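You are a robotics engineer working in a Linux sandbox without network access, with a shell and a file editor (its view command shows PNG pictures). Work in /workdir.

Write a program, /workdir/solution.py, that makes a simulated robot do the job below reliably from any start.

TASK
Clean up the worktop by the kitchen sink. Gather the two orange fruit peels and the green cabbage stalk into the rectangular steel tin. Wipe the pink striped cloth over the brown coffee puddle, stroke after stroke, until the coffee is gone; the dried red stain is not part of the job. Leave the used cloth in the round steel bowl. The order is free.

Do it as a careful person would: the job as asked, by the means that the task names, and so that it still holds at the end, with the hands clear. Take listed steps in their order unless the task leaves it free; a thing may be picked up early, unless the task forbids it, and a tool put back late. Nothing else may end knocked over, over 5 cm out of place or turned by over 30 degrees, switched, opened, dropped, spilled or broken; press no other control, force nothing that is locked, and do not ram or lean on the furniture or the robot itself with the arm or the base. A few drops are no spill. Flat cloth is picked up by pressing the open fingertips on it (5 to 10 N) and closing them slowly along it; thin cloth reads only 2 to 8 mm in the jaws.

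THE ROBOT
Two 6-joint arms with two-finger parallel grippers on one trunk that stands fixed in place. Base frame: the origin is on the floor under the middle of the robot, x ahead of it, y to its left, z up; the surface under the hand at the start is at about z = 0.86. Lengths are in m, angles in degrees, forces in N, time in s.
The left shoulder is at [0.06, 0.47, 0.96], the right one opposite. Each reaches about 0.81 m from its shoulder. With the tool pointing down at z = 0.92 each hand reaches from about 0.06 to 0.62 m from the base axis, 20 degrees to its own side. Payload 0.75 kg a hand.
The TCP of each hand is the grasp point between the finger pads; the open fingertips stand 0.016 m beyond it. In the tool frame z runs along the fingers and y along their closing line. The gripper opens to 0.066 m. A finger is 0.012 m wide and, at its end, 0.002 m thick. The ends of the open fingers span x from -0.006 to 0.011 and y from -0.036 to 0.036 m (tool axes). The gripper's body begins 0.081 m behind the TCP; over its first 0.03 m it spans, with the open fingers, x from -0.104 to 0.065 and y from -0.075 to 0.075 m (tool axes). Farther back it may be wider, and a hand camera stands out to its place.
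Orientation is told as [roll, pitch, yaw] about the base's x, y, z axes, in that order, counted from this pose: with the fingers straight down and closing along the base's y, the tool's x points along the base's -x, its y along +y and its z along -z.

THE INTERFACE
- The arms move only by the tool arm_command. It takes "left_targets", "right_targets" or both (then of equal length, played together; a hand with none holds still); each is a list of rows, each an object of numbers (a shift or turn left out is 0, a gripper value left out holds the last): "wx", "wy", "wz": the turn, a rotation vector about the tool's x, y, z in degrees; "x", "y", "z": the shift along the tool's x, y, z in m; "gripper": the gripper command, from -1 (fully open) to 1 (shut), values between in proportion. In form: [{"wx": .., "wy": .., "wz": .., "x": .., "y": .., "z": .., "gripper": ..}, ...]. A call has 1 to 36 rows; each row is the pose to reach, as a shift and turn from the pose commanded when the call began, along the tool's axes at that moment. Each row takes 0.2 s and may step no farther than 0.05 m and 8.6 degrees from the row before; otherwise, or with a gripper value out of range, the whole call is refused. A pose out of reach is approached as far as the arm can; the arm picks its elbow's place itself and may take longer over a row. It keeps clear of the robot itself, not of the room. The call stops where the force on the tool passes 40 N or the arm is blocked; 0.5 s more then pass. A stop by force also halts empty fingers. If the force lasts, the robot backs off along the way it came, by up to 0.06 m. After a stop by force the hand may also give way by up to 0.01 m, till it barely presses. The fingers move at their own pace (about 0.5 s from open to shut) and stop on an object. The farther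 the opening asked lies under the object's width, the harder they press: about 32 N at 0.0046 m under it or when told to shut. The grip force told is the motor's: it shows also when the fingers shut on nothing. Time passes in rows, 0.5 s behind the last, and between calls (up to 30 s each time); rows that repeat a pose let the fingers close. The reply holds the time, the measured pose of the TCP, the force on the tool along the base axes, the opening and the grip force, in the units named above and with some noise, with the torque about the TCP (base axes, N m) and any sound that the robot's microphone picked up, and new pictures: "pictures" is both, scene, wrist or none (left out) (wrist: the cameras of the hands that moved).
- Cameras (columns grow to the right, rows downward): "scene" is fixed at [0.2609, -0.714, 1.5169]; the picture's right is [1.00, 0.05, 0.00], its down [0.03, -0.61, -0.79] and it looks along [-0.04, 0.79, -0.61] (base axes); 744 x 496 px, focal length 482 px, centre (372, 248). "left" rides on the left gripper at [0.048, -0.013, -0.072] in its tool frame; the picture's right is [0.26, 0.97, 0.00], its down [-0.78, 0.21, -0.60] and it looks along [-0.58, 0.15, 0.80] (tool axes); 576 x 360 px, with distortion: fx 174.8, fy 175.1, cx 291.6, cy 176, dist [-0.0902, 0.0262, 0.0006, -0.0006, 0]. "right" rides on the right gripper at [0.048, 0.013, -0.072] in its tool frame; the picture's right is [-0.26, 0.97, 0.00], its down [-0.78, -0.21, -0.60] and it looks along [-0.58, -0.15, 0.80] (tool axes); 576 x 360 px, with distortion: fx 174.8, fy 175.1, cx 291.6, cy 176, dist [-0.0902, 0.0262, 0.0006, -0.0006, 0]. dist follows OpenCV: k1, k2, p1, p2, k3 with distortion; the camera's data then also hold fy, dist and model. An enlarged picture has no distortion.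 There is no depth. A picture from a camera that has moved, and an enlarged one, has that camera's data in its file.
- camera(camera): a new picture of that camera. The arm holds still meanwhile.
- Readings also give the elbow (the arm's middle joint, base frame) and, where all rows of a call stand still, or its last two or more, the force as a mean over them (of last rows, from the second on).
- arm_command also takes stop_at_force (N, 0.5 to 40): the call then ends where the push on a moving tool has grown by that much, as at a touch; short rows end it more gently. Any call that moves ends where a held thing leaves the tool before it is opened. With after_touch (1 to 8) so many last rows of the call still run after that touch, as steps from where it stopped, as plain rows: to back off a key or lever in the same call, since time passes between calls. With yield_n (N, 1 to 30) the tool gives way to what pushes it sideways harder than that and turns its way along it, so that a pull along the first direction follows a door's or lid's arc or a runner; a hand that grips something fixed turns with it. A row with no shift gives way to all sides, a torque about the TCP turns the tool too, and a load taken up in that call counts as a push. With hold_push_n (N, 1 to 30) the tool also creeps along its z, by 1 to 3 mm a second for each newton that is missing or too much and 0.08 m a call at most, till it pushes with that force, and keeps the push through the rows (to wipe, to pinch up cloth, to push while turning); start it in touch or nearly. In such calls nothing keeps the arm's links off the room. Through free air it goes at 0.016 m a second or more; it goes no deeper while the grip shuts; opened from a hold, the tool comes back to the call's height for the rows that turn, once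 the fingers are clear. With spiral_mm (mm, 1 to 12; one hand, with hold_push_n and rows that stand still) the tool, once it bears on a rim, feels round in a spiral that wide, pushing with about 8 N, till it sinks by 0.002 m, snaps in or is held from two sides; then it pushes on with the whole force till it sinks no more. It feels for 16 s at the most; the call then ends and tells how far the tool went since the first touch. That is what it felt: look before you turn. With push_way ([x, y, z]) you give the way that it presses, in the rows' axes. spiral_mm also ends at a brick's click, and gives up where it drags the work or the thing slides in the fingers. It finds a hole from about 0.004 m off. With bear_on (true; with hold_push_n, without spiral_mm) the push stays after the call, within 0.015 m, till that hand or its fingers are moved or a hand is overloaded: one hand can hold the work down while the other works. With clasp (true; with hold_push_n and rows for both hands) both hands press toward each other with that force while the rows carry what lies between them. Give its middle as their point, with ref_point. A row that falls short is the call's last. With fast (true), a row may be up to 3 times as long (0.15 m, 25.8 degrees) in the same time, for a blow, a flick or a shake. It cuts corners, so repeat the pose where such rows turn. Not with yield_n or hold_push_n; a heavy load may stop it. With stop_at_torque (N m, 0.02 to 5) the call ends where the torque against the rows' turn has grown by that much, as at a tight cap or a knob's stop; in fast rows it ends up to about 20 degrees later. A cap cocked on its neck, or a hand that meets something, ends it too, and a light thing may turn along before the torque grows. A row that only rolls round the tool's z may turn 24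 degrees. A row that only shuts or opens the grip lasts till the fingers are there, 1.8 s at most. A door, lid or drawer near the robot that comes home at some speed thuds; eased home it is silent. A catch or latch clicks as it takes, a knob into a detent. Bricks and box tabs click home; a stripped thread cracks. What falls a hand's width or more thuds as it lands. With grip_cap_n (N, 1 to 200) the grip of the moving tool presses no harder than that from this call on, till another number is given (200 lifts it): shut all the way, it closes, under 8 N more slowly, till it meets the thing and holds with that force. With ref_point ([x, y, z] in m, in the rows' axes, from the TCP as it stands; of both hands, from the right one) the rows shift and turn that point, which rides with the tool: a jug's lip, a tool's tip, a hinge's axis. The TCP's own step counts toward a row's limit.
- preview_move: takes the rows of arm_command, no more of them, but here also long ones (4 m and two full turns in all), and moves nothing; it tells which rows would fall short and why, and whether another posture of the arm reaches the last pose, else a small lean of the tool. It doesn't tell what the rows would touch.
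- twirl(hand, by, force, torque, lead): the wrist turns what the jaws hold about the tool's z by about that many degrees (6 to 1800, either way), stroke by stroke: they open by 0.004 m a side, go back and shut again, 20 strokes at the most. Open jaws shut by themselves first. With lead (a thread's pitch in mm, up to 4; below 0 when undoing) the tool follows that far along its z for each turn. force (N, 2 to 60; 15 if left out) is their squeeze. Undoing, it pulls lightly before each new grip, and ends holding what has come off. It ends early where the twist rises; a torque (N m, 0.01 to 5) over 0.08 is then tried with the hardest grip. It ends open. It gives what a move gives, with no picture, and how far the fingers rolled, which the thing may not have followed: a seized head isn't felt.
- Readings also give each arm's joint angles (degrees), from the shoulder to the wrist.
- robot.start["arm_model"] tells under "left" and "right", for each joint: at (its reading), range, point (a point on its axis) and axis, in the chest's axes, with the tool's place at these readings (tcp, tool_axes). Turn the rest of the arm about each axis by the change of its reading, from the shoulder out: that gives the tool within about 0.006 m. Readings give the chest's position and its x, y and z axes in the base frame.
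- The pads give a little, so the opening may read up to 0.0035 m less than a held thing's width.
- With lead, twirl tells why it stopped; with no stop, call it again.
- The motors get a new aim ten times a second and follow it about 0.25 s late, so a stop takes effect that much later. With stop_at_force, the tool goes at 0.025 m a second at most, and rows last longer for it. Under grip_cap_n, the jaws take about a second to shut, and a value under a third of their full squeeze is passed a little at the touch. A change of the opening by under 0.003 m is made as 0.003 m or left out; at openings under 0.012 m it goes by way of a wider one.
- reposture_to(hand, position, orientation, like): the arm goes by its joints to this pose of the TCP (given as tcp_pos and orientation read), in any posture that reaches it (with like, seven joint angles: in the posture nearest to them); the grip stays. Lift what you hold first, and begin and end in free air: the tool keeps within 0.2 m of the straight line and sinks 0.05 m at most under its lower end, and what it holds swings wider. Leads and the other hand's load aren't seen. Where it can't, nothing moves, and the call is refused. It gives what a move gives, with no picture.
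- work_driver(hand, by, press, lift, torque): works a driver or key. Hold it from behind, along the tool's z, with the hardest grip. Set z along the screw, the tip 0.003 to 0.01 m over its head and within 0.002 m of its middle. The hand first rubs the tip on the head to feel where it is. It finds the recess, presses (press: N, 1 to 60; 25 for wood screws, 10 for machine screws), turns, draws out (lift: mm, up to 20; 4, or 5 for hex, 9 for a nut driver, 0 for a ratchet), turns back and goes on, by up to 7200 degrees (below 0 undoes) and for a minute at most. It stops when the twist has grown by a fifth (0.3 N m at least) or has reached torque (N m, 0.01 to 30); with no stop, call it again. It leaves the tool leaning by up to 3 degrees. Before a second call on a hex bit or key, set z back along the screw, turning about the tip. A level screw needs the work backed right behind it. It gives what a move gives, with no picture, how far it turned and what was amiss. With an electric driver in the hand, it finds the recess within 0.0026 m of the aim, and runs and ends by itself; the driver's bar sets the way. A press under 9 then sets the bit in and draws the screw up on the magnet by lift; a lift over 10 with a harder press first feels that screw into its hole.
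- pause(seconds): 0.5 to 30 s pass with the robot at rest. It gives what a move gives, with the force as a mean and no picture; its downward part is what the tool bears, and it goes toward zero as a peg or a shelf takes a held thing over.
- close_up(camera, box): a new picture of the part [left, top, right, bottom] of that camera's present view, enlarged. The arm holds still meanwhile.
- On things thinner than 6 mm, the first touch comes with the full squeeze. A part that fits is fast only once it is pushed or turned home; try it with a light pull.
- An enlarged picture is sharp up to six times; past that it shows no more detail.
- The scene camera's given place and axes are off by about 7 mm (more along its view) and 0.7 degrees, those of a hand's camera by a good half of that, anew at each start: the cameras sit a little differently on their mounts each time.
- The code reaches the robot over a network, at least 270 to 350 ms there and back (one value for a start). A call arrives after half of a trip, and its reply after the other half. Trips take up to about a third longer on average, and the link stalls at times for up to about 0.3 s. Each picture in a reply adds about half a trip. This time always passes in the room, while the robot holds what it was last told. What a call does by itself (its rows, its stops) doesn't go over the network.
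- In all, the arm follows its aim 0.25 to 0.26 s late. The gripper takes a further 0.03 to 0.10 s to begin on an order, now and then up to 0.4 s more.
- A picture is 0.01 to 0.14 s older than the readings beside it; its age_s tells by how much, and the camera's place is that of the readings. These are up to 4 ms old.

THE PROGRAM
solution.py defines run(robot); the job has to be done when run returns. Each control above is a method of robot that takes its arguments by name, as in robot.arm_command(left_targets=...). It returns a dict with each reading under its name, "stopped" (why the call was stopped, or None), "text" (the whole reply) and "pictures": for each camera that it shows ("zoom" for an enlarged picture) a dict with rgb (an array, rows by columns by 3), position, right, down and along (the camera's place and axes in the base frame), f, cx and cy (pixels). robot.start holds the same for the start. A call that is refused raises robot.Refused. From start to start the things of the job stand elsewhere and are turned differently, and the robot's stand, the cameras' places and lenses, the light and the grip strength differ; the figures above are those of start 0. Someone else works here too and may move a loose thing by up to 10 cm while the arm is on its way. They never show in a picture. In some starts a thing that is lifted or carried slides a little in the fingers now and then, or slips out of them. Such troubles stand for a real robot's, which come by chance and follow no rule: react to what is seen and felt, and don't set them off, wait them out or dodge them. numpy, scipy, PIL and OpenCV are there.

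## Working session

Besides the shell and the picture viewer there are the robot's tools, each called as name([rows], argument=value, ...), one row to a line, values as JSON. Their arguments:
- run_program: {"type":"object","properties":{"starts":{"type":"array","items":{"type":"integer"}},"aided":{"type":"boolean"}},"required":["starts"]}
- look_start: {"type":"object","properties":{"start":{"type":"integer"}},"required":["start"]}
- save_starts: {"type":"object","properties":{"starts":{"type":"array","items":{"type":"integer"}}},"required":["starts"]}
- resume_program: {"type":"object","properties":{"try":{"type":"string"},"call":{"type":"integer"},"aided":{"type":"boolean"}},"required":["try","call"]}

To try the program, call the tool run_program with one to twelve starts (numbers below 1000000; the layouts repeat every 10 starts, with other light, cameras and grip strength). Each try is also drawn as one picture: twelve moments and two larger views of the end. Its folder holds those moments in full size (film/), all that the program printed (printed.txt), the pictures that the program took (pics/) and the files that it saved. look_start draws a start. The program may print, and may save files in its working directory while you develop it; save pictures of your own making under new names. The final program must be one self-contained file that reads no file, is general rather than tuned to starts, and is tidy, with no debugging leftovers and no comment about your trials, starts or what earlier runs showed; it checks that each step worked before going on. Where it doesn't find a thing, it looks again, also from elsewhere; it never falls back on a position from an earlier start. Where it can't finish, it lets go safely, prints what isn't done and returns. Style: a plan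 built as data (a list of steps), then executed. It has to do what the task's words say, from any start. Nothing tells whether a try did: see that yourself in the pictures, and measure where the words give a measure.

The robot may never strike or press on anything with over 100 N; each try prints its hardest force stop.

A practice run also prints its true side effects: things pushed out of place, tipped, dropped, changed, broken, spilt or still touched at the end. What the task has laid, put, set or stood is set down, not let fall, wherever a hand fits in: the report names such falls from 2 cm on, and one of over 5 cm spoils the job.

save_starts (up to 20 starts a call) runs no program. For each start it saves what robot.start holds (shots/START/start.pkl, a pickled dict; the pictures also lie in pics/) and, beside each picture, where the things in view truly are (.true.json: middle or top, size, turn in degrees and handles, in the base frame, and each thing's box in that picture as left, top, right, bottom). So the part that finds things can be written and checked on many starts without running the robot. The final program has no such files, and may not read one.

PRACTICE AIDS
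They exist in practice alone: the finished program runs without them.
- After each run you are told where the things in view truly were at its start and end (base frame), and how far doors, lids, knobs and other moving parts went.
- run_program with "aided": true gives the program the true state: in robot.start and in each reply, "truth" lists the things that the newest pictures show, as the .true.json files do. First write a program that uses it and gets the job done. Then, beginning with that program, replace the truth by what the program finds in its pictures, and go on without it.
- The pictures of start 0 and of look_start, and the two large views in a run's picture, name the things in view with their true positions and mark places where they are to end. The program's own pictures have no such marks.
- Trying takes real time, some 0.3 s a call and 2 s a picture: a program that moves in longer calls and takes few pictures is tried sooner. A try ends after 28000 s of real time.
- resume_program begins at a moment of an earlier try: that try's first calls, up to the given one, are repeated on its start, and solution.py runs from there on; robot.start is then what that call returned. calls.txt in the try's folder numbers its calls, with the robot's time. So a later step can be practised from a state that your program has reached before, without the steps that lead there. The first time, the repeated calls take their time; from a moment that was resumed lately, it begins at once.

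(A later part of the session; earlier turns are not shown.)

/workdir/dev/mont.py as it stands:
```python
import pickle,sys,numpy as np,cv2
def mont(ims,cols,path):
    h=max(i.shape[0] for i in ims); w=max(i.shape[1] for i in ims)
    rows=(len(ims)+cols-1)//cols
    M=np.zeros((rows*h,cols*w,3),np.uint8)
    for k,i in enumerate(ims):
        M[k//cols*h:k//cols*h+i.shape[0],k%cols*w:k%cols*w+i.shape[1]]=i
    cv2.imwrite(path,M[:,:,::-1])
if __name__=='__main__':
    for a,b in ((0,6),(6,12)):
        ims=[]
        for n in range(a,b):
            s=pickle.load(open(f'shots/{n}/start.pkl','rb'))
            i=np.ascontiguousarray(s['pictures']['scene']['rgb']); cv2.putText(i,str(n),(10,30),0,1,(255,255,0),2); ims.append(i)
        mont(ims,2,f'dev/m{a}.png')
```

View /workdir/dev/h0.png

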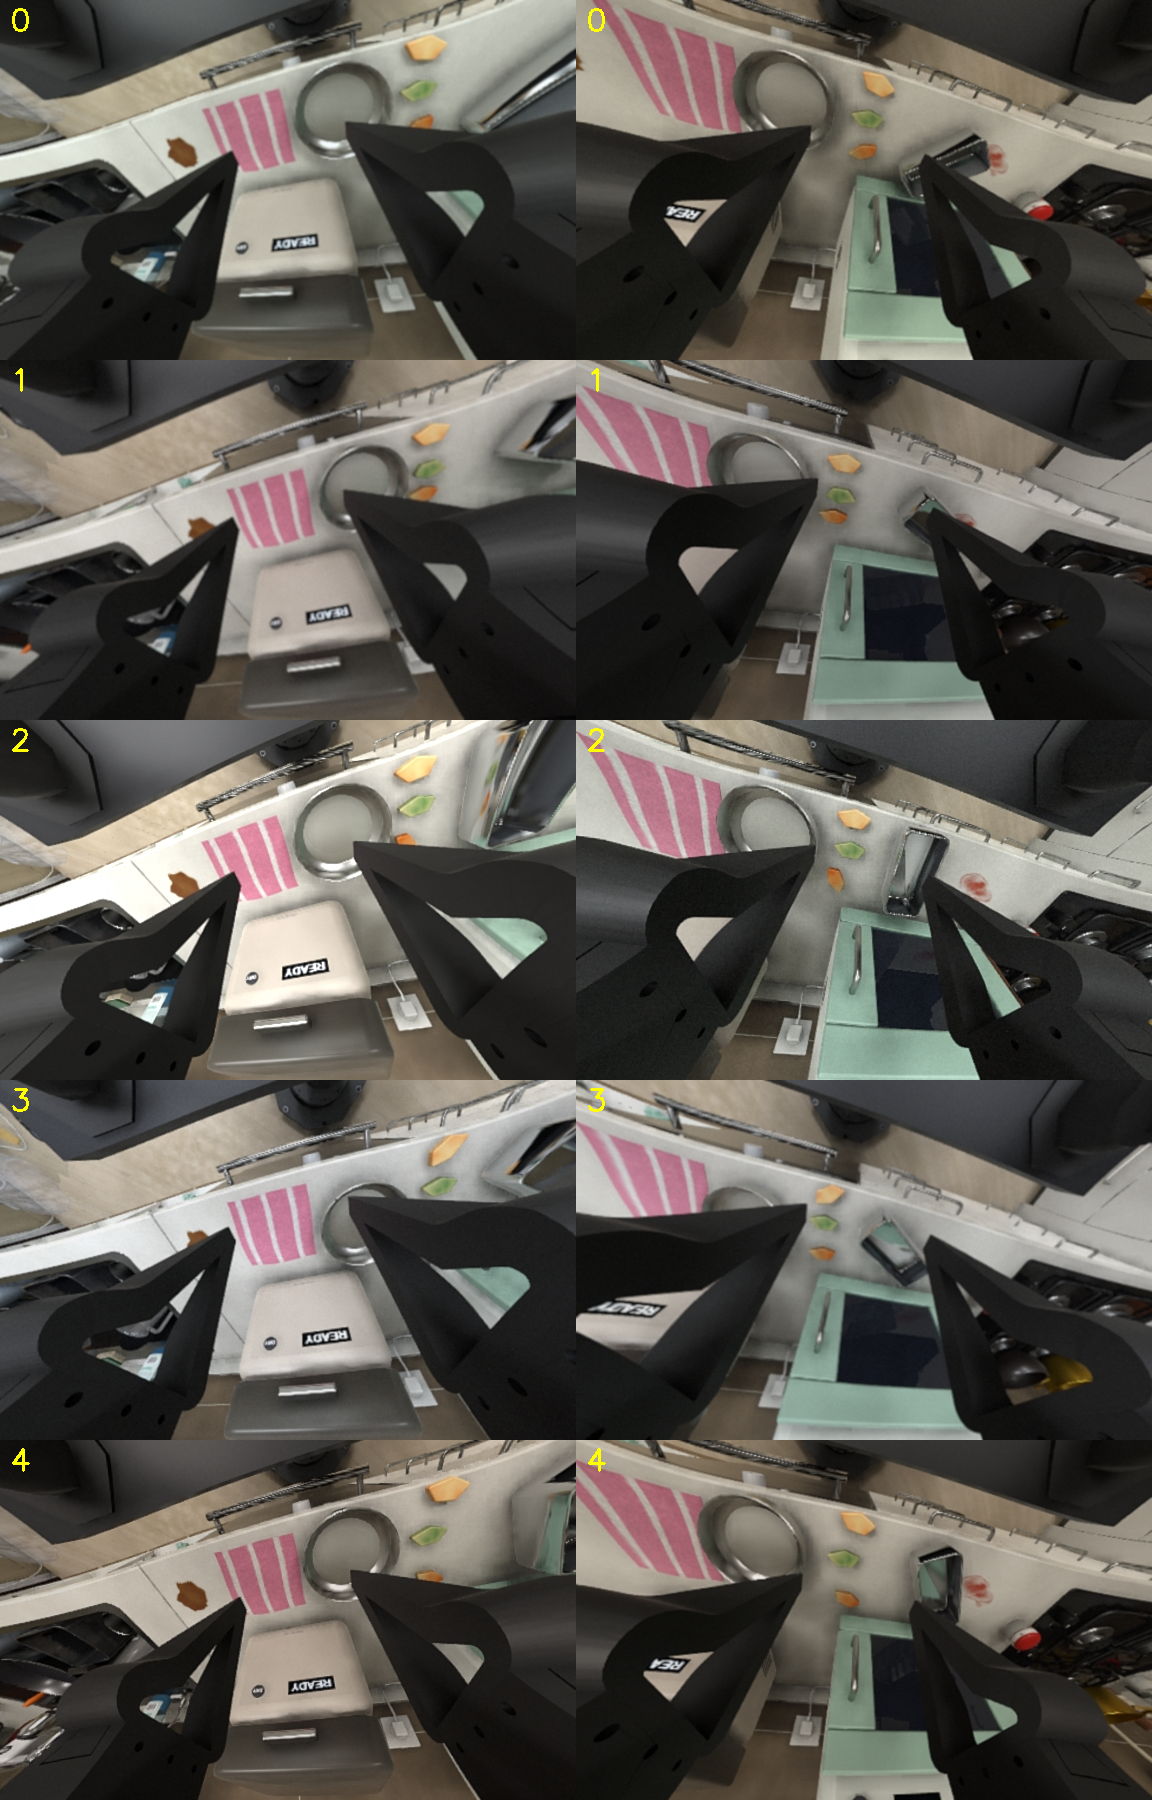

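```bash
cd /workdir; cat > dev/base.py <<'E'
import pickle, numpy as np, cv2
from scipy.spatial.transform import Rotation as Rot
DOWN = np.diag([-1.0, 1.0, -1.0])
def rpy(r, p, y):
    return Rot.from_euler('xyz', [r, p, y], degrees=True).as_matrix() @ DOWN
class Rig:
    def __init__(s, robot):
        s.r = robot; s.last = robot.start; s.log = [('start', robot.start)]
    def call(s, name, tag='', **kw):
        out = getattr(s.r, name)(**kw)
        if 'left_tcp_pos' in out or 'right_tcp_pos' in out:
            s.last = {**s.last, **out}
        s.log.append((tag or name, out))
        return out
    def pose(s, h):
        return np.array(s.last[h + '_tcp_pos']), rpy(*s.last[h + '_orientation'])
    def rows(s, h, p, R=None, grip=None, step=0.03, ang=7.0):
        p0, R0 = s.pose(h)
        d = R0.T @ (np.array(p) - p0)
        w = np.zeros(3) if R is None else Rot.from_matrix(R0.T @ R).as_rotvec(degrees=True)
        n = int(max(1, np.ceil(np.linalg.norm(d) / step), np.ceil(np.linalg.norm(w) / ang)))
        rows = []
        for k in range(1, n + 1):
            row = dict(zip(('x', 'y', 'z', 'wx', 'wy', 'wz'), map(float, np.r_[d, w] * k / n)))
            if grip is not None: row['gripper'] = grip
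            rows.append(row)
        return rows
    def go(s, h, p, R=None, grip=None, step=0.03, tag='', **kw):
        rows = s.rows(h, p, R, grip, step)
        out = s.call('arm_command', tag, **{h + '_targets': rows}, **kw)
        s.show(h, tag, p)
        return out
    def show(s, h, tag='', p=None):
        o = s.last
        print(tag, h, 't', o['time'], 'want', None if p is None else np.round(p, 4), 'at', o[h + '_tcp_pos'], o[h + '_orientation'], 'F', o[h + '_contact_force'], 'gap', o[h + '_finger_gap'], o[h + '_grasp_force'], o.get('stopped'))
    def save(s, name='log.pkl'):
        pickle.dump(s.log, open(name, 'wb'))
E
cat > dev/e1.py <<'E'
def run(robot):
    g = Rig(robot)
    try:
        o = robot.preview_move(left_targets=[{'x': 0.0, 'z': 0.05}]); print(o)
        o = robot.preview_move(left_targets=[{'x': 0.0, 'z': 0.05, 'wz': 170}]); print(o)
        o = robot.preview_move(left_targets=[{'x': 0.0, 'z': 0.05, 'wz': -170}]); print(o)
        o = g.call('close_up', camera='scene', box=[130, 0, 330, 240]); print(o['text']); print({k: v for k, v in o['pictures']['zoom'].items() if k != 'rgb'})
        o = g.call('close_up', camera='left', box=[200, 20, 400, 200]); print(o['text']); print({k: v for k, v in o['pictures']['zoom'].items() if k != 'rgb'}, o['pictures']['zoom']['rgb'].shape)
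        o = g.go('right', [0.27, -0.3, 1.1], rpy(0, 0, 0), pictures='wrist'); print(o['text']); print(o.keys())
        for p, a in (([0.27, 0.2, 1.08], (0, 0, 0)), ([0.27, 0.2, 1.0], (0, 0, 0)), ([0.27, 0.1, 1.0], (0, 0, 0)), ([0.27, 0.1, 1.0], (0, 0, 45)), ([0.27, 0.1, 1.0], (0, 0, 90)),
                     ([0.27, 0.1, 1.0], (0, 0, 0)), ([0.27, 0.1, 1.0], (0, 0, -45)), ([0.27, 0.1, 1.0], (0, 0, -90)), ([0.27, 0.1, 1.0], (0, 20, 0)), ([0.30, 0.1, 1.0], (0, -20, 0)), ([0.27, 0.1, 0.95], (0, 0, 0))):
            g.go('left', p, rpy(*a), pictures='wrist', tag='cal')
            if a[2] in (90, -90): 
                g.call('close_up', camera='scene', box=[170, 70, 420, 350])
    finally:
        g.save()
E
cat dev/base.py dev/e1.py > solution.py
```

```text
(no output)
```

run_program(starts=[9], aided=true)

```text
start 9: the program ran to its end; ended at 33 s after 19 calls; force stops 0; side effects: none; picture: runs/002_start9/film.png
truly, at the start (base frame, m): fruit peel middle [0.279, 0.149, 0.867], turned -90.0 degrees; steel loaf tin middle [0.375, 0.377, 0.89], turned 145.0 degrees; cabbage stalk middle [0.412, 0.243, 0.867], turned 48.0 degrees; fruit peel middle [0.302, 0.243, 0.867], turned 143.0 degrees; dish cloth middle [0.353, -0.153, 0.861], its own corners [[0.279, -0.073, 0.861], [0.274, -0.222, 0.862], [0.424, -0.23, 0.861], [0.428, -0.08, 0.862]], 100% lying open; scrap bowl middle [0.34, 0.02, 0.88], turned -90.0 degrees; UV steriliser start button middle [0.474, 0.21, 1.175], slid to -0.0 (shut 0.0, open 0.002); steriliser door middle [0.466, 0.326, 1.009], turned to 0.0 degrees (shut 0.0, open 100.0); food waste dryer start button middle [0.468, -0.18, 1.03], slid to -0.0 (shut 0.0, open 0.002); UV steriliser middle [0.615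, 0.33, 1.035], turned -90.0 degrees; food waste dryer lid middle [0.598, -0.12, 1.124], turned to -0.0 degrees (shut 0.0, open 95.0); food waste dryer middle [0.6, -0.12, 0.97], turned -90.0 degrees; dishwasher program dial middle [0.256, -0.048, 0.737], turned to 0.0 degrees (shut 0.0, open 240.0); dial middle [0.43, 0.63, 0.908], turned to 0.0 degrees (shut 0.0, open 355.0); cutlery drawer middle [0.461, 0.411, 0.718], slid to 0.0 (shut 0.0, open 0.39); pepper mill middle [0.55, 0.6, 0.95], turned -90.0 degrees
truly, at the end (base frame, m): fruit peel middle [0.279, 0.149, 0.867], turned -90.0 degrees; steel loaf tin middle [0.375, 0.377, 0.89], turned 145.0 degrees; cabbage stalk middle [0.412, 0.243, 0.867], turned 48.0 degrees; fruit peel middle [0.302, 0.243, 0.867], turned 143.0 degrees; dish cloth middle [0.353, -0.153, 0.861], its own corners [[0.279, -0.073, 0.861], [0.274, -0.222, 0.862], [0.424, -0.23, 0.861], [0.428, -0.08, 0.862]], 100% lying open; scrap bowl middle [0.34, 0.02, 0.88], turned -90.0 degrees; food waste dryer start button middle [0.468, -0.18, 1.03], slid to -0.0 (shut 0.0, open 0.002); dishwasher power button middle [0.265, 0.009, 0.731], slid to -0.0 (shut 0.0, open 0.002); dishwasher program dial middle [0.256, -0.048, 0.737], turned to 0.0 degrees (shut 0.0, open 240.0); steriliser door middle [0.466, 0.326, 1.009], turned to 0.0 degrees (shut 0.0, open 100.0); UV steriliser start button middle [0.474, 0.21, 1.175], slid to -0.0 (shut 0.0, open 0.002); dishwasher start button middle [0.265, -0.326, 0.731], slid to -0.0 (shut 0.0, open 0.002); food waste dryer lid middle [0.598, -0.12, 1.124], turned to -0.0 degrees (shut 0.0, open 95.0); food waste dryer middle [0.6, -0.12, 0.97], turned -90.0 degrees; UV steriliser middle [0.615, 0.33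, 1.035], turned -90.0 degrees; cutlery drawer middle [0.461, 0.411, 0.718], slid to 0.0 (shut 0.0, open 0.39)
truly, parts that move: UV steriliser start button slides from 0 (shut) to 2 (open) mm: -0 at the start, -0 to -0 on the way, -0 at the end; steriliser door turns from 0 (shut) to 100 (open) degrees: 0 at the start, 0 to 0 on the way, 0 at the end; food waste dryer start button slides from 0 (shut) to 2 (open) mm: -0 at the start, -0 to -0 on the way, -0 at the end; food waste dryer lid turns from 0 (shut) to 95 (open) degrees: -0 at the start, -0 to -0 on the way, -0 at the end; dishwasher program dial turns from 0 (shut) to 240 (open) degrees: 0 at the start, 0 to 0 on the way, 0 at the end; dial turns from 0 (shut) to 355 (open) degrees: 0 at the start, 0 to 0 on the way, 0 at the end; cutlery drawer slides from 0 (shut) to 390 (open) mm: 0 at the start, 0 to 0 on the way, 0 at the end; dishwasher start button slides from 0 (shut) to 2 (open) mm: -0 at the start, -0 to -0 on the way, -0 at the end
ion: [0.3, 0.5, -0.1]
left_contact_force: [3.0, -1.3, 1.7]
left_torque: [-0.04, 0.14, -0.04]
left_finger_gap: 0.0659
left_grasp_force: 0.0
left_joint angles: [37.8, -3.6, 0.0, 85.3, 0.1, 98.9, 37.7]
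left_elbow: [0.0919, 0.4447, 1.263]
right_tcp_pos: [0.2714, -0.2989, 1.0987]
right_orientation: [-0.3, 0.7, -0.2]
right_contact_force: [9.3, 8.5, 9.0]
right_torque: [-0.26, 0.22, -0.04]
right_finger_gap: 0.0659
right_grasp_force: 0.1
right_joint angles: [38.8, -15.7, 0.0, 99.3, 0.2, 97.1, 39.0]
right_elbow: [0.0411, -0.4849, 1.265]
right joints allow a turn about the tool's z of: [130.0, -210.0]
chest position: [-0.0001, 0.0, 0.9601]
chest axes: [[1.0, 0.0, 0.0], [0.0, 1.0, 0.0], [0.0, 0.0, 1.0]]
dict_keys(['stopped', 'text', 'time', 'left_tcp_pos', 'left_orientation', 'left_contact_force', 'left_torque', 'left_finger_gap', 'left_grasp_force', 'left_joint angles', 'left_elbow', 'right_tcp_pos', 'right_orientation', 'right_contact_force', 'right_torque', 'right_finger_gap', 'right_grasp_force', 'right_joint angles', 'right_elbow', "right joints allow a turn about the tool's z of", 'chest position', 'chest axes', 'truth', 'pictures'])
cal left t 6.6 want [0.27 0.2  1.08] at [0.2707, 0.2009, 1.086] [-0.5, -0.4, -0.1] F [2.3, -0.8, 6.6] gap 0.0659 0.0 None
cal left t 8.3 want [0.27 0.2  1.  ] at [0.2693, 0.2003, 1.0006] [-0.2, -0.1, -0.1] F [3.1, 0.0, 7.3] gap 0.0659 0.1 None
cal left t 10.2 want [0.27 0.1  1.  ] at [0.2705, 0.1013, 0.9935] [0.5, 0.2, 0.0] F [-7.8, 14.8, -6.1] gap 0.0659 0.1 None
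cal left t 12.6 want [0.27 0.1  1.  ] at [0.2693, 0.1001, 0.9958] [0.8, -0.2, 45.0] F [-4.8, 9.2, -6.4] gap 0.0659 0.0 None
cal left t 15.1 want [0.27 0.1  1.  ] at [0.2698, 0.0986, 0.9977] [0.3, -0.4, 89.9] F [-2.5, 6.5, -6.8] gap 0.0659 0.0 None
cal left t 19.4 want [0.27 0.1  1.  ] at [0.2711, 0.0981, 0.9985] [0.3, -0.2, 0.5] F [3.3, -5.7, -1.6] gap 0.0659 0.1 None
cal left t 21.9 want [0.27 0.1  1.  ] at [0.2704, 0.0993, 0.9976] [0.0, 0.0, -44.8] F [8.8, -13.5, 0.6] gap 0.0659 0.1 None
cal left t 24.4 want [0.27 0.1  1.  ] at [0.2691, 0.1004, 0.9987] [-0.3, 0.1, -90.2] F [3.1, -5.5, -5.2] gap 0.0659 0.0 None
cal left t 28.9 want [0.27 0.1  1.  ] at [0.2697, 0.1014, 1.0128] [-1.6, 18.9, -1.4] F [3.0, -5.2, 6.2] gap 0.0659 0.1 None
cal left t 31.2 want [0.3 0.1 1. ] at [0.3005, 0.0991, 0.989] [1.4, -18.5, 0.3] F [8.7, -16.5, 3.8] gap 0.0659 0.0 None
cal left t 33.0 want [0.27 0.1  0.95] at [0.271, 0.0978, 0.9645] [-1.6, -2.2, -0.2] F [0.2, -2.6, 4.3] gap 0.0659 0.1 None
```

```bash
cd /workdir; ls -R runs/002_start9 | head -70; head -c 3500 runs/002_start9/printed.txt; cat runs/002_start9/calls.txt | cut -c1-200
```

```text
runs/002_start9:
calls.txt
film
film.png
log.pkl
pics
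printed.txt
solution.py

runs/002_start9/film:
00_0s.png
01_7s.png
02_7s.png
03_13s.png
04_13s.png
05_19s.png
06_19s.png
07_24s.png
08_24s.png
09_31s.png
10_31s.png
11_33s.png

runs/002_start9/pics:
000_left.json
000_left.png
000_right.json
000_right.png
000_scene.json
000_scene.png
004_zoom.json
004_zoom.png
005_zoom.json
005_zoom.png
006_right.json
006_right.png
007_left.json
007_left.png
009_left.json
009_left.png
010_left.json
010_left.png
011_left.json
011_left.png
013_left.json
013_left.png
014_zoom.json
014_zoom.png
015_left.json
015_left.png
017_left.json
017_left.png
018_left.json
018_left.png
020_zoom.json
020_zoom.png
021_left.json
021_left.png
022_left.json
022_left.png
024_left.json
024_left.png
{'stopped': None, 'text': 'every row is in reach', 'every row is in reach': '', 'truth': [{'name': 'fruit peel', 'centre': [0.279, 0.149, 0.867], 'size': [0.058, 0.031, 0.014], 'yaw': -90.0, 'tilt': 0, 'foot_top_z': [0.86, 0.874]}, {'name': 'steel loaf tin', 'centre': [0.375, 0.377, 0.89], 'size': [0.075, 0.16, 0.06], 'yaw': 145.0, 'tilt': 0, 'foot_top_z': [0.86, 0.92]}, {'name': 'cabbage stalk', 'centre': [0.412, 0.243, 0.867], 'size': [0.058, 0.031, 0.014], 'yaw': 48.0, 'tilt': 0, 'foot_top_z': [0.86, 0.874]}, {'name': 'fruit peel', 'centre': [0.302, 0.243, 0.867], 'size': [0.058, 0.031, 0.014], 'yaw': 143.0, 'tilt': 0, 'foot_top_z': [0.86, 0.874]}, {'name': 'dish cloth', 'centre': [0.353, -0.153, 0.861], 'corners': [[0.428, -0.08, 0.862], [0.279, -0.073, 0.861], [0.274, -0.222, 0.862], [0.424, -0.23, 0.861]], 'top_z': 0.862, 'own_corners': [[0.279, -0.073, 0.861], [0.274, -0.222, 0.862], [0.424, -0.23, 0.861], [0.428, -0.08, 0.862]], 'lies_open': 1.0}, {'name': 'scrap bowl', 'centre': [0.34, 0.02, 0.88], 'size': [0.16, 0.152, 0.041], 'yaw': -90.0, 'tilt': 0, 'foot_top_z':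 [0.86, 0.901]}, {'name': 'UV steriliser start button', 'centre': [0.474, 0.21, 1.175], 'handles': [[0.471, 0.21, 1.175]], 'moves': 'slides', 'axis': [1.0, 0.0, 0.0], 'now': -0.0, 'shut_open': [0.0, 0.002]}, {'name': 'steriliser door', 'centre': [0.466, 0.326, 1.009], 'handles': [[0.427, 0.195, 1.01]], 'moves': 'turns', 'axis': [0.0, 0.0, -1.0], 'pivot': [0.459, 0.495, 0.86], 'now': 0.0, 'shut_open': [0.0, 100.0]}, {'name': 'food waste dryer start button', 'centre': [0.468, -0.18, 1.03], 'handles': [[0.466, -0.18, 1.03]], 'moves': 'slides', 'axis': [1.0, 0.0, 0.0], 'now': -0.0, 'shut_open': [0.0, 0.002]}, {'name': 'UV steriliser', 'centre': [0.615, 0.33, 1.035], 'size': [0.33, 0.28, 0.35], 'yaw': -90.0, 'tilt': 0, 'foot_top_z': [0.86, 1.21]}, {'name': 'food waste dryer lid', 'centre': [0.598, -0.12, 1.124], 'handles': [[0.456, -0.12, 1.105]], 'moves': 'turns', 'axis': [0.0, 1.0, 0.0], 'pivot': [0.73, -0.12, 1.081], 'now': -0.0, 'shut_open': [0.0, 95.0]}, {'name': 'food waste dryer', 'centre': [0.6, -0.12, 0.97], 'size': [0.24, 0.26, 0.22], 'yaw': -90.0, 'tilt': 0, 'foot_top_z': [0.86, 1.08]}, {'name': 'dishwasher program dial', 'centre': [0.256, -0.048, 0.737], 'handles': [[0.253, -0.048, 0.737]], 'moves': 'turns', 'axis': [1.0, 0.0, 0.0], 'pivot': [0.267, -0.048, 0.737], 'now': 0.0, 'shut_open': [0.0, 240.0]}, {'name': 'dial', 'centre': [0.43, 0.63, 0.908], 'moves': 'turns', 'axis': [0.0, 0.0, -1.0], 'pivot': [0.43, 0.63, 0.899], 'now': 0.0, 'shut_open': [0.0, 355.0]}, {'name': 'cutlery drawer', 'centre': [0.461, 0.411, 0.718], 'handles': [[0.235, 0.411, 0.752]], 'moves': 'slides', 'axis': [-1.0, 0.0, 0.0], 'now': 0.0, 'shut_open': [0.0, 0.39]}, {'name': 'pepper mill', 'centre': [0.55, 0.6, 0.95], 'size': [0.056, 0.056, 0.18], 'yaw': -90.0, 'tilt': 0, 'foot_top_z': [0.86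, 1.04]}], 'pictures': {}}
{'stopped': None, 'text': 'every row is in reach', 'every row is in reach': '', 'truth': [{'name': 'fruit peel', 'centre': [0.279, 0.149, 0.867], 'size': [0.058, 0.031, 0.014], 'yaw': -90.0, 'tilt': 0, 'foot_top_z': [0.86, 0.874]}, {'name': 'steel loaf tin', 'centre': [0.375, 0.377, 0.89], 'size': [0.075, 0.16, 0.06], 'yaw': 145.0, 'tilt': 0, 'foot_top_z': [0.86, 0.92]}, {'name': 'cabbage stalk', 'centre': [0.412, 0.243, 0.867], 'size': [0.058, 0.031, 0.014], 'yaw': 48.0, 'tilt': 0, 'foot_top_z': [0.86, 0.874]}, {'name': 'fruit peel', 'centre': [0.302, 0.243, 0.867], 'size'1 0.3 s preview_move
2 0.8 s preview_move
3 1.2 s preview_move
4 1.6 s close_up
5 2.2 s close_up
6 4.9 s arm_command
7 6.6 s arm_command
8 8.3 s arm_command
9 10.2 s arm_command
10 12.6 s arm_command
11 15.1 s arm_command
12 15.7 s close_up
13 19.4 s arm_command
14 21.9 s arm_command
15 24.4 s arm_command
16 25.0 s close_up
17 28.9 s arm_command
18 31.2 s arm_command
19 33.0 s arm_command
```

```bash
cd /workdir; cut -c1-330 runs/002_start9/printed.txt | sed -n 3,16p; python3 - <<'E'
import sys; sys.path.insert(0,'dev')
from mont import *
L=pickle.load(open('runs/002_start9/log.pkl','rb'))
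z=[o['pictures']['zoom']['rgb'] for t,o in L if 'zoom' in o['pictures']]
print([i.shape for i in z])
mont(z,2,'dev/z.png')
E
```

```text
{'stopped': None, 'text': 'left hand would fall short: row 1 (row 1: joint 6 at its end (1 is at the shoulder); short by 0.01 m and 33.0 degrees; another posture of the arm reaches the last pose)', 'left hand would fall short': 'row 1 (row 1: joint 6 at its end (1 is at the shoulder); short by 0.01 m and 33.0 degrees; another po
2.07 times; it has an f, cx and cy of its own
{'position': array([-0.4202,  0.4122,  1.4983]), 'right': array([-0.4221, -0.9065,  0.    ]), 'down': array([-0.4623,  0.2153, -0.8602]), 'along': array([ 0.7798, -0.3631, -0.51  ]), 'f': 1408.2, 'cx': 665.5, 'cy': 512.5, 'age_s': 0.073}
1.85 times; it has an f, cx and cy of its own
{'position': array([0.2766, 0.2523, 1.18  ]), 'right': array([-0.254 ,  0.9672,  0.0064]), 'down': array([0.7817, 0.2014, 0.5902]), 'along': array([ 0.5696,  0.1548, -0.8073]), 'f': 323.4, 'cx': 270.4, 'cy': 312.4, 'age_s': 0.069} (358, 576, 3)
 right t 4.9 want [ 0.27 -0.3   1.1 ] at [0.2714, -0.2989, 1.0987] [-0.3, 0.7, -0.2] F [9.3, 8.5, 9.0] gap 0.0659 0.1 None
time: 4.9
left_tcp_pos: [0.3247, 0.2641, 1.1066]
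left_orientation: [0.3, 0.5, -0.1]
left_contact_force: [3.0, -1.3, 1.7]
left_torque: [-0.04, 0.14, -0.04]
left_finger_gap: 0.0659
left_grasp_force: 0.0
left_joint angles: [37.8, -3.6, 0.0, 85.3, 0.1, 98.9, 37.7]
[(496, 744, 3), (358, 576, 3), (496, 744, 3), (496, 744, 3)]
```

View /workdir/dev/z.png

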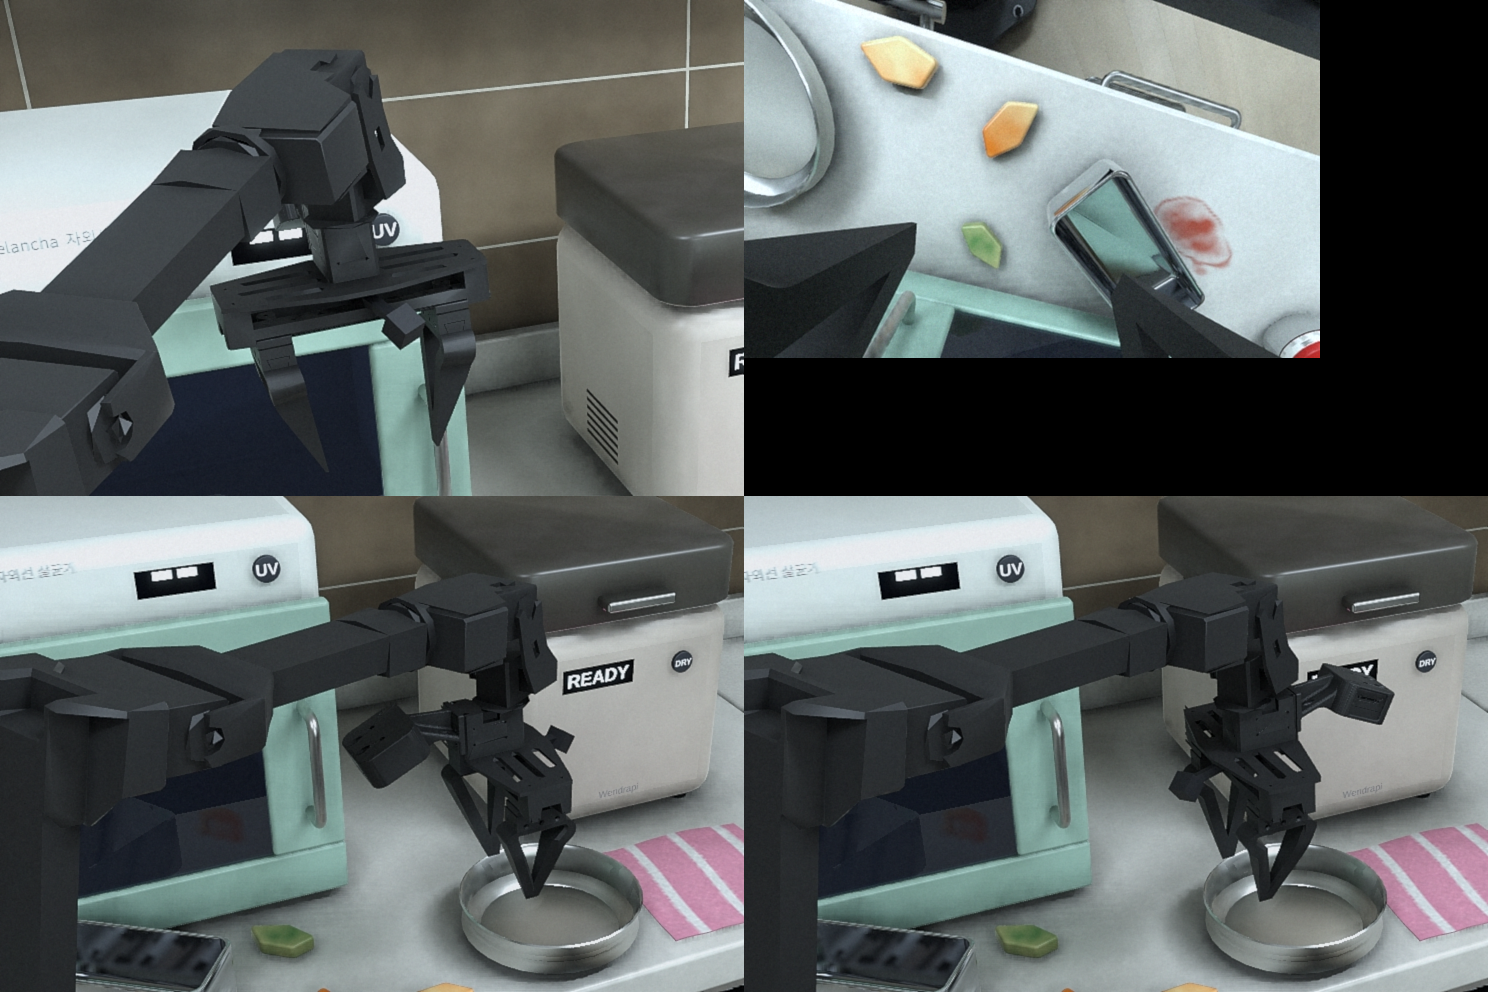

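```bash
cd /workdir; python3 - <<'E'
import sys; sys.path.insert(0,'dev')
from mont import *
L=pickle.load(open('runs/002_start9/log.pkl','rb'))
t,o=L[4]
for x in o['truth']: print({k:v for k,v in x.items() if k in('name','centre','box','boxes','camera')}, list(x.keys())[-2:])
ims=[np.ascontiguousarray(o['pictures']['left']['rgb']) for t,o in L if t=='cal']
mont(ims,3,'dev/z.png')
E
cat runs/002_start9/pics/007_left.json
```

```text
{'name': 'fruit peel', 'centre': [0.279, 0.149, 0.867]} ['tilt', 'foot_top_z']
{'name': 'steel loaf tin', 'centre': [0.375, 0.377, 0.89]} ['tilt', 'foot_top_z']
{'name': 'cabbage stalk', 'centre': [0.412, 0.243, 0.867]} ['tilt', 'foot_top_z']
{'name': 'fruit peel', 'centre': [0.302, 0.243, 0.867]} ['tilt', 'foot_top_z']
{'name': 'dish cloth', 'centre': [0.353, -0.153, 0.861]} ['own_corners', 'lies_open']
{'name': 'scrap bowl', 'centre': [0.34, 0.02, 0.88]} ['tilt', 'foot_top_z']
{'name': 'UV steriliser start button', 'centre': [0.474, 0.21, 1.175]} ['now', 'shut_open']
{'name': 'food waste dryer start button', 'centre': [0.468, -0.18, 1.03]} ['now', 'shut_open']
{'name': 'steriliser door', 'centre': [0.466, 0.326, 1.009]} ['now', 'shut_open']
{'name': 'food waste dryer lid', 'centre': [0.598, -0.12, 1.124]} ['now', 'shut_open']
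{'name': 'UV steriliser', 'centre': [0.615, 0.33, 1.035]} ['tilt', 'foot_top_z']
{'name': 'food waste dryer', 'centre': [0.6, -0.12, 0.97]} ['tilt', 'foot_top_z']
{'name': 'dishwasher program dial', 'centre': [0.256, -0.048, 0.737]} ['now', 'shut_open']
{"position": [0.2215, 0.1901, 1.159], "right": [-0.2541, 0.9671, -0.0115], "down": [0.7728, 0.2102, 0.5988], "along": [0.5816, 0.1433, -0.8008], "f": 174.8, "cx": 291.6, "cy": 176.0, "fy": 175.1, "dist": [-0.0902, 0.0262, 0.0006, -0.0006, 0], "model": "radial", "age_s": 0.076}
```

View /workdir/dev/z.png

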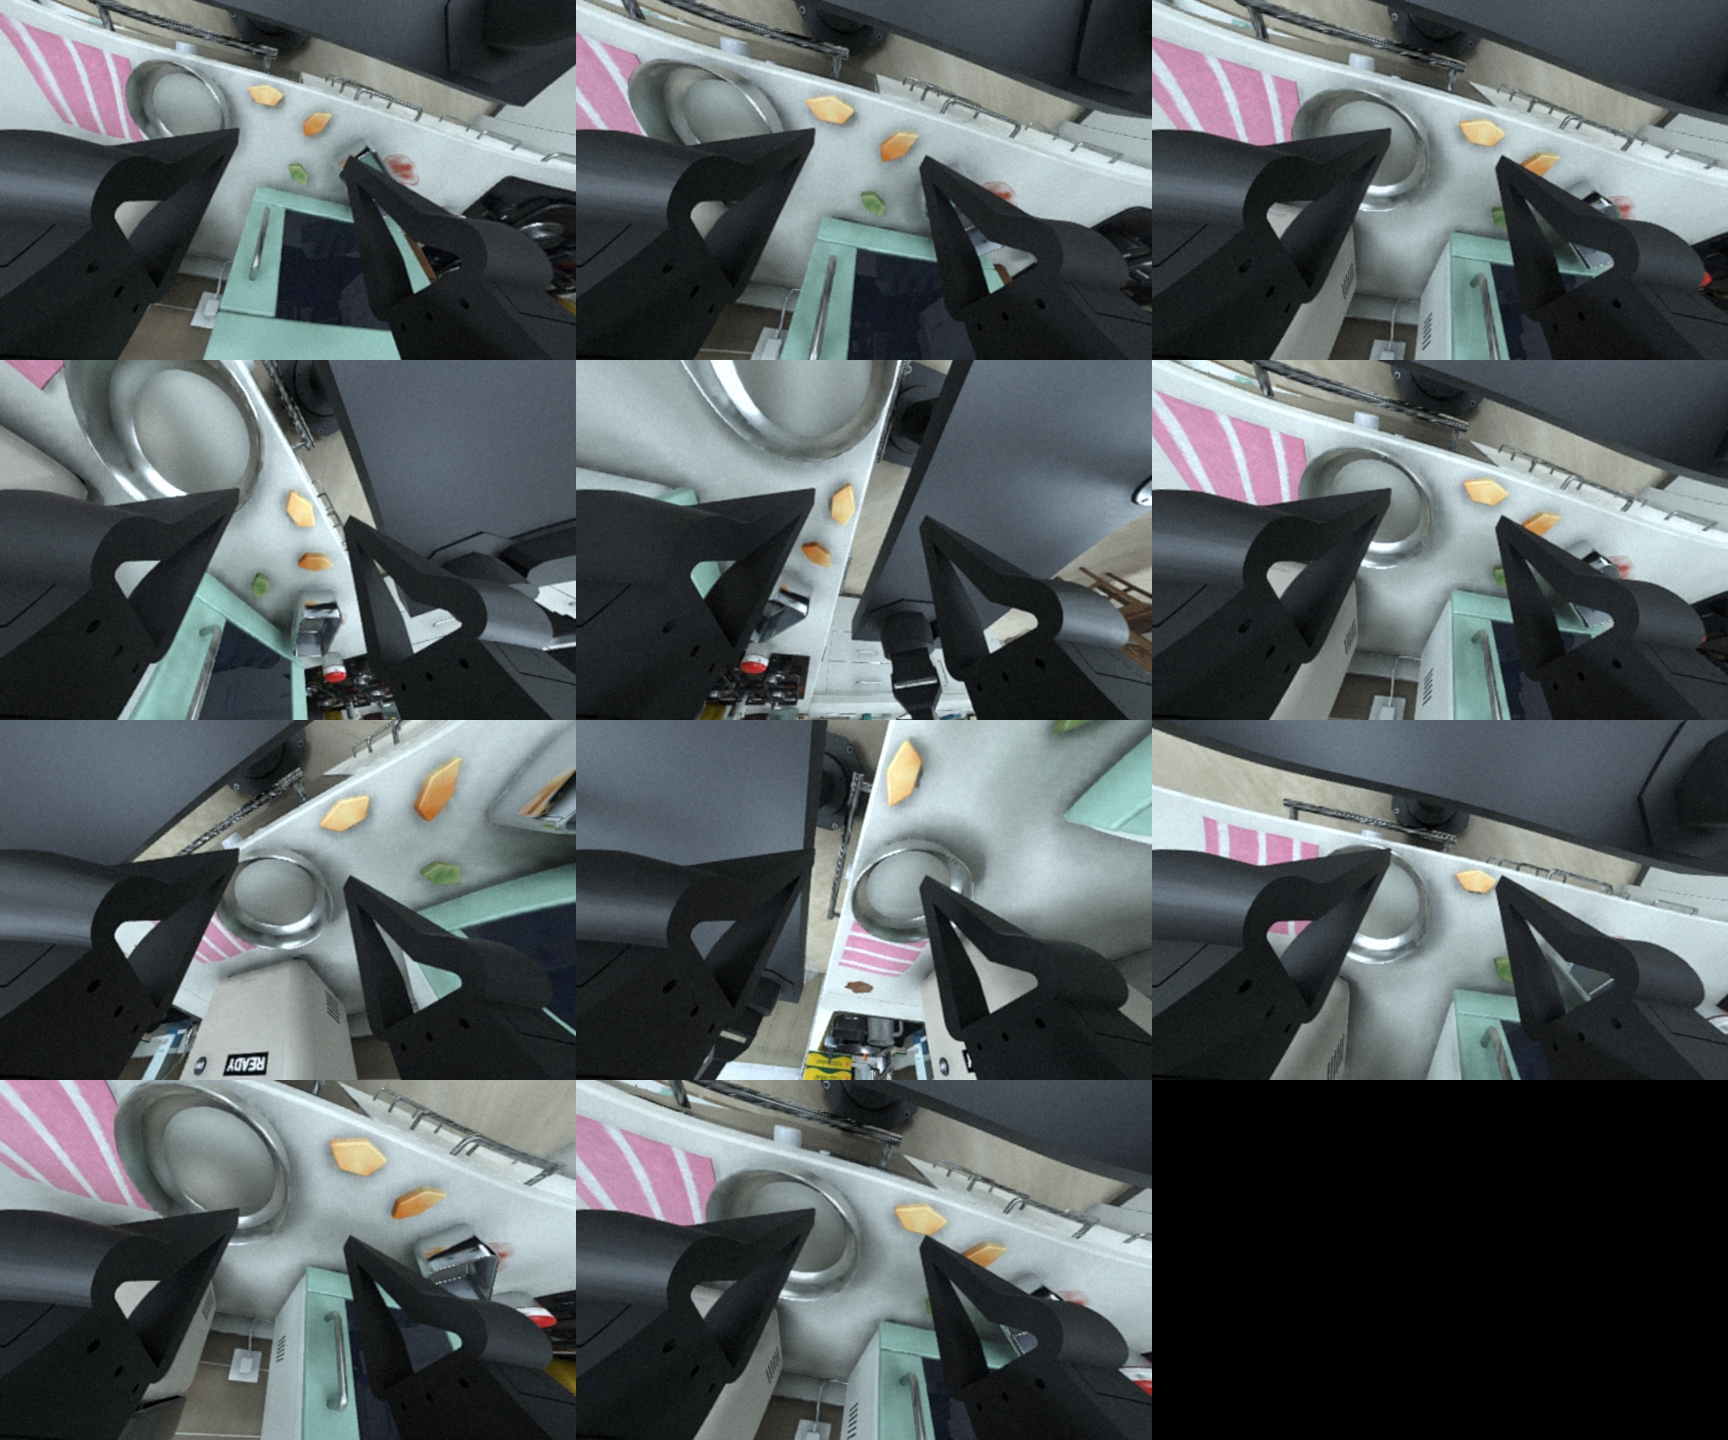

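```bash
cd /workdir; cat > dev/cam.py <<'E'
import numpy as np, cv2, json, pickle
from scipy.spatial.transform import Rotation as Rot
from scipy.optimize import least_squares
def camR(p): return np.array([p['right'],p['down'],p['along']]).T
def proj(p,X,R=None,t=None):
    R=camR(p) if R is None else R; t=np.array(p['position']) if t is None else t
    c=(np.atleast_2d(X)-t)@R
    x,y=c[:,0]/c[:,2],c[:,1]/c[:,2]
    if 'dist' in p:
        k1,k2,p1,p2,k3=p['dist']; r=x*x+y*y; f=1+k1*r+k2*r*r+k3*r**3
        x,y=x*f+2*p1*x*y+p2*(r+2*x*x), y*f+p1*(r+2*y*y)+2*p2*x*y
    return np.c_[p['f']*x+p['cx'],p.get('fy',p['f'])*y+p['cy']]
E
python3 - <<'E'
import sys; sys.path.insert(0,'dev')
from cam import *
L=pickle.load(open('runs/002_start9/log.pkl','rb'))
for t,o in L:
    if t=='cal': print(o['truth'][0]); break
from base import *
for n in range(20):
    s=pickle.load(open(f'shots/{n}/start.pkl','rb'))
    for c in ('left','right'):
        p=s['pictures'][c]
        T=json.load(open(f'shots/{n}/pics/000_{c}.true.json'))['things']
        X=[];U=[]
        for t in T:
            b=t['box']
            if any(k in t['name'] for k in('button','dial','peel','stalk')) and b[0]>0 and b[1]>0 and b[2]<576 and b[3]<360:
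                X.append(t['centre']);U.append([(b[0]+b[2])/2,(b[1]+b[3])/2])
        X=np.array(X);U=np.array(U)
        R=camR(p);tcp=np.array(s[c+'_tcp_pos']); Rt=rpy(*s[c+'_orientation'])
        def f(v):
            D=Rot.from_rotvec(v[:3]).as_matrix()
            return np.r_[(proj(p,X,D@R,tcp+v[3:]+D@(p['position']-tcp))-U).ravel(),v[3:]*50]
        r=least_squares(f,np.zeros(6))
        print(n,c[0],len(X),'rot',np.degrees(r.x[:3]).round(1),'tcp',(r.x[3:]*1000).round(0),'rms',r.fun.std().round(1),'| mount',(Rt.T@(p['position']-tcp)).round(3),(Rt.T@p['along']).round(2),p['f'],p['dist'][:2])
E
```

```text
{'name': 'fruit peel', 'centre': [0.279, 0.149, 0.867], 'size': [0.058, 0.031, 0.014], 'yaw': -90.0, 'tilt': 0, 'foot_top_z': [0.86, 0.874]}Traceback (most recent call last):
  File "<stdin>", line 14, in <module>
KeyError: 'box'
```

```bash
cd /workdir; cat > /tmp/b.py <<'E'
import sys; sys.path.insert(0,'dev')
from cam import *
from base import *
for n in range(20):
    s=pickle.load(open(f'shots/{n}/start.pkl','rb'))
    for c in ('left','right'):
        p=s['pictures'][c]
        T=json.load(open(f'shots/{n}/pics/000_{c}.true.json'))['things']
        X=[];U=[]
        for t in T:
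            b=t.get('box')
            if b and any(k in t['name'] for k in('button','dial','peel','stalk')) and b[0]>0 and b[1]>0 and b[2]<576 and b[3]<360:
                X.append(t['centre']);U.append([(b[0]+b[2])/2,(b[1]+b[3])/2])
        X=np.array(X);U=np.array(U)
        if len(X)<3: continue
        R=camR(p);tcp=np.array(s[c+'_tcp_pos']); Rt=rpy(*s[c+'_orientation'])
        def f(v):
            D=Rot.from_rotvec(v[:3]).as_matrix()
            return np.r_[(proj(p,X,D@R,tcp+v[3:]+D@(p['position']-tcp))-U).ravel(),v[3:]*50]
        r=least_squares(f,np.zeros(6))
        print(n,c[0],len(X),'rot',np.degrees(r.x[:3]).round(1),'tcp',(r.x[3:]*1000).round(0),'rms',r.fun.std().round(1),'| mount',(Rt.T@(p['position']-tcp)).round(3),(Rt.T@p['along']).round(2),p['f'],p['dist'][:2])
E
python3 /tmp/b.py
```

```text
0 l 4 rot [ 0.3 -2.8  1. ] tcp [-4. -9. -3.] rms 0.2 | mount [ 0.047 -0.013 -0.073] [-0.58  0.15  0.8 ] 174.8 [-0.0902  0.0262]
0 r 5 rot [-0.6  0.2  0.4] tcp [11. -9.  3.] rms 1.6 | mount [ 0.049  0.012 -0.072] [-0.58 -0.15  0.8 ] 174.8 [-0.0902  0.0262]
1 l 4 rot [ 3.4 -0.6  2.2] tcp [10. -8.  4.] rms 0.5 | mount [ 0.047 -0.014 -0.073] [-0.58  0.15  0.8 ] 174.8 [-0.0902  0.0262]
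1 r 5 rot [ 2.8  1.4 -0.9] tcp [0. 0. 4.] rms 0.5 | mount [ 0.049  0.012 -0.072] [-0.58 -0.15  0.8 ] 174.8 [-0.0902  0.0262]
2 l 4 rot [0.7 2.6 1.4] tcp [-1.  4.  3.] rms 0.2 | mount [ 0.05  -0.014 -0.073] [-0.58  0.15  0.8 ] 174.8 [-0.0902  0.0262]
2 r 5 rot [ 4.5  1.4 -1.6] tcp [ 15. -24.  -2.] rms 1.4 | mount [ 0.049  0.014 -0.072] [-0.58 -0.15  0.8 ] 174.8 [-0.0902  0.0262]
3 l 5 rot [0.1 3.5 1.2] tcp [  4.   7. -11.] rms 0.3 | mount [ 0.047 -0.013 -0.073] [-0.58  0.15  0.8 ] 174.8 [-0.0902  0.0262]
3 r 4 rot [-0.1  1.1  0.3] tcp [-1. -3. -4.] rms 0.3 | mount [ 0.048  0.012 -0.072] [-0.58 -0.15  0.8 ] 174.8 [-0.0902  0.0262]
4 l 4 rot [ 2.7 -3.1 -1.8] tcp [-3. -6. -2.] rms 0.3 | mount [ 0.048 -0.012 -0.073] [-0.58  0.15  0.8 ] 174.8 [-0.0902  0.0262]
4 r 5 rot [-0.6 -1.9  0.5] tcp [-5. -3.  0.] rms 0.7 | mount [ 0.048  0.013 -0.072] [-0.58 -0.15  0.8 ] 174.8 [-0.0902  0.0262]
5 l 3 rot [ 1.3  0.9 -1.9] tcp [ 1.  0. -3.] rms 0.1 | mount [ 0.047 -0.012 -0.073] [-0.58  0.15  0.8 ] 174.8 [-0.0902  0.0262]
5 r 5 rot [ 1.1 -4.   2.2] tcp [ -3.   3. -10.] rms 0.4 | mount [ 0.048  0.012 -0.072] [-0.58 -0.15  0.8 ] 174.8 [-0.0902  0.0262]
6 l 4 rot [ 0.7 -0.1 -0.7] tcp [-9. -4. -1.] rms 0.3 | mount [ 0.049 -0.012 -0.073] [-0.58  0.15  0.8 ] 174.8 [-0.0902  0.0262]
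6 r 5 rot [2.4 2.5 3.9] tcp [ 3. -8. -3.] rms 1.0 | mount [ 0.048  0.013 -0.072] [-0.58 -0.15  0.8 ] 174.8 [-0.0902  0.0262]
7 l 4 rot [-2.8 -5.5 -3.6] tcp [-24.   2.  -9.] rms 0.6 | mount [ 0.047 -0.012 -0.073] [-0.58  0.15  0.8 ] 174.8 [-0.0902  0.0262]
7 r 5 rot [-3.  -2.6 -1.7] tcp [-2. -5. -2.] rms 0.6 | mount [ 0.048  0.012 -0.072] [-0.58 -0.15  0.8 ] 174.8 [-0.0902  0.0262]
8 l 3 rot [2.9 0.9 1.1] tcp [12. -4.  1.] rms 0.4 | mount [ 0.05  -0.013 -0.073] [-0.58  0.15  0.8 ] 174.8 [-0.0902  0.0262]
8 r 3 rot [-1.5 -1.4  0.1] tcp [-9. -2.  6.] rms 0.2 | mount [ 0.048  0.013 -0.072] [-0.58 -0.15  0.8 ] 174.8 [-0.0902  0.0262]
9 l 5 rot [-2.9 -3.  -0.9] tcp [-22.  -4.   1.] rms 0.8 | mount [ 0.049 -0.012 -0.073] [-0.58  0.15  0.8 ] 174.8 [-0.0902  0.0262]
9 r 5 rot [ 1.8 -1.7 -1.5] tcp [-15.   7.  -4.] rms 0.7 | mount [ 0.048  0.013 -0.072] [-0.58 -0.16  0.8 ] 174.8 [-0.0902  0.0262]
10 l 4 rot [ 0.6 -2.   1.1] tcp [-6. -9.  7.] rms 0.3 | mount [ 0.047 -0.012 -0.069] [-0.58  0.15  0.8 ] 174.8 [-0.0902  0.0262]
10 r 5 rot [-0.9 -0.  -0.5] tcp [14. -5. -0.] rms 3.3 | mount [ 0.048  0.013 -0.072] [-0.58 -0.15  0.8 ] 174.8 [-0.0902  0.0262]
11 l 4 rot [ 2.4 -0.7  1.1] tcp [ 4. -1. -4.] rms 0.2 | mount [ 0.048 -0.014 -0.073] [-0.58  0.15  0.8 ] 174.8 [-0.0902  0.0262]
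11 r 5 rot [ 2.2  1.5 -1.7] tcp [ 5. -2. -3.] rms 1.6 | mount [ 0.049  0.013 -0.072] [-0.58 -0.15  0.8 ] 174.8 [-0.0902  0.0262]
12 l 4 rot [1.1 2.1 0.9] tcp [-4. -0.  1.] rms 0.1 | mount [ 0.048 -0.011 -0.073] [-0.58  0.15  0.8 ] 174.8 [-0.0902  0.0262]
12 r 5 rot [ 1.8 -0.5 -2.9] tcp [-12.   0.   4.] rms 0.4 | mount [ 0.047  0.013 -0.072] [-0.58 -0.15  0.8 ] 174.8 [-0.0902  0.0262]
13 l 4 rot [0.9 3.7 2. ] tcp [ 3.  3. -1.] rms 0.2 | mount [ 0.05  -0.012 -0.073] [-0.58  0.15  0.8 ] 174.8 [-0.0902  0.0262]
13 r 5 rot [-0.9  1.5 -0.5] tcp [-9.  2.  2.] rms 1.7 | mount [ 0.048  0.014 -0.072] [-0.58 -0.15  0.8 ] 174.8 [-0.0902  0.0262]
14 l 4 rot [ 2.5 -4.6 -2. ] tcp [ -4. -11.  -8.] rms 0.4 | mount [ 0.046 -0.013 -0.073] [-0.58  0.15  0.8 ] 174.8 [-0.0902  0.0262]
14 r 5 rot [-0.7 -1.7  0.7] tcp [-2.  2. -2.] rms 0.2 | mount [ 0.049  0.012 -0.072] [-0.58 -0.15  0.8 ] 174.8 [-0.0902  0.0262]
15 l 4 rot [ 0.4 -1.2 -2.3] tcp [-15.   5.  -4.] rms 0.3 | mount [ 0.048 -0.011 -0.073] [-0.58  0.15  0.8 ] 174.8 [-0.0902  0.0262]
15 r 5 rot [ 0.9 -4.   2.2] tcp [-6.  5. -4.] rms 0.4 | mount [ 0.048  0.013 -0.072] [-0.58 -0.15  0.8 ] 174.8 [-0.0902  0.0262]
16 l 4 rot [ 0.8 -0.4 -1.2] tcp [-11.   1.   1.] rms 0.2 | mount [ 0.049 -0.014 -0.073] [-0.58  0.15  0.8 ] 174.8 [-0.0902  0.0262]
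16 r 5 rot [1.3 1.1 2.9] tcp [-10. -10.   1.] rms 0.5 | mount [ 0.049  0.013 -0.072] [-0.58 -0.15  0.8 ] 174.8 [-0.0902  0.0262]
17 l 3 rot [-0.6 -0.8 -5.2] tcp [ 1. -6.  4.] rms 0.3 | mount [ 0.047 -0.012 -0.073] [-0.58  0.15  0.8 ] 174.8 [-0.0902  0.0262]
18 l 3 rot [2.  0.5 2.7] tcp [ 7. -2. -2.] rms 0.2 | mount [ 0.047 -0.014 -0.073] [-0.58  0.15  0.8 ] 174.8 [-0.0902  0.0262]
19 l 4 rot [-1.8  0.4 -0.2] tcp [-5. -3. -2.] rms 0.5 | mount [ 0.049 -0.011 -0.073] [-0.58  0.15  0.8 ] 174.8 [-0.0902  0.0262]
19 r 5 rot [ 1.5 -0.4 -1.1] tcp [-13.   5.   7.] rms 0.5 | mount [ 0.047  0.013 -0.071] [-0.58 -0.15  0.8 ] 174.8 [-0.0902  0.0262]
```

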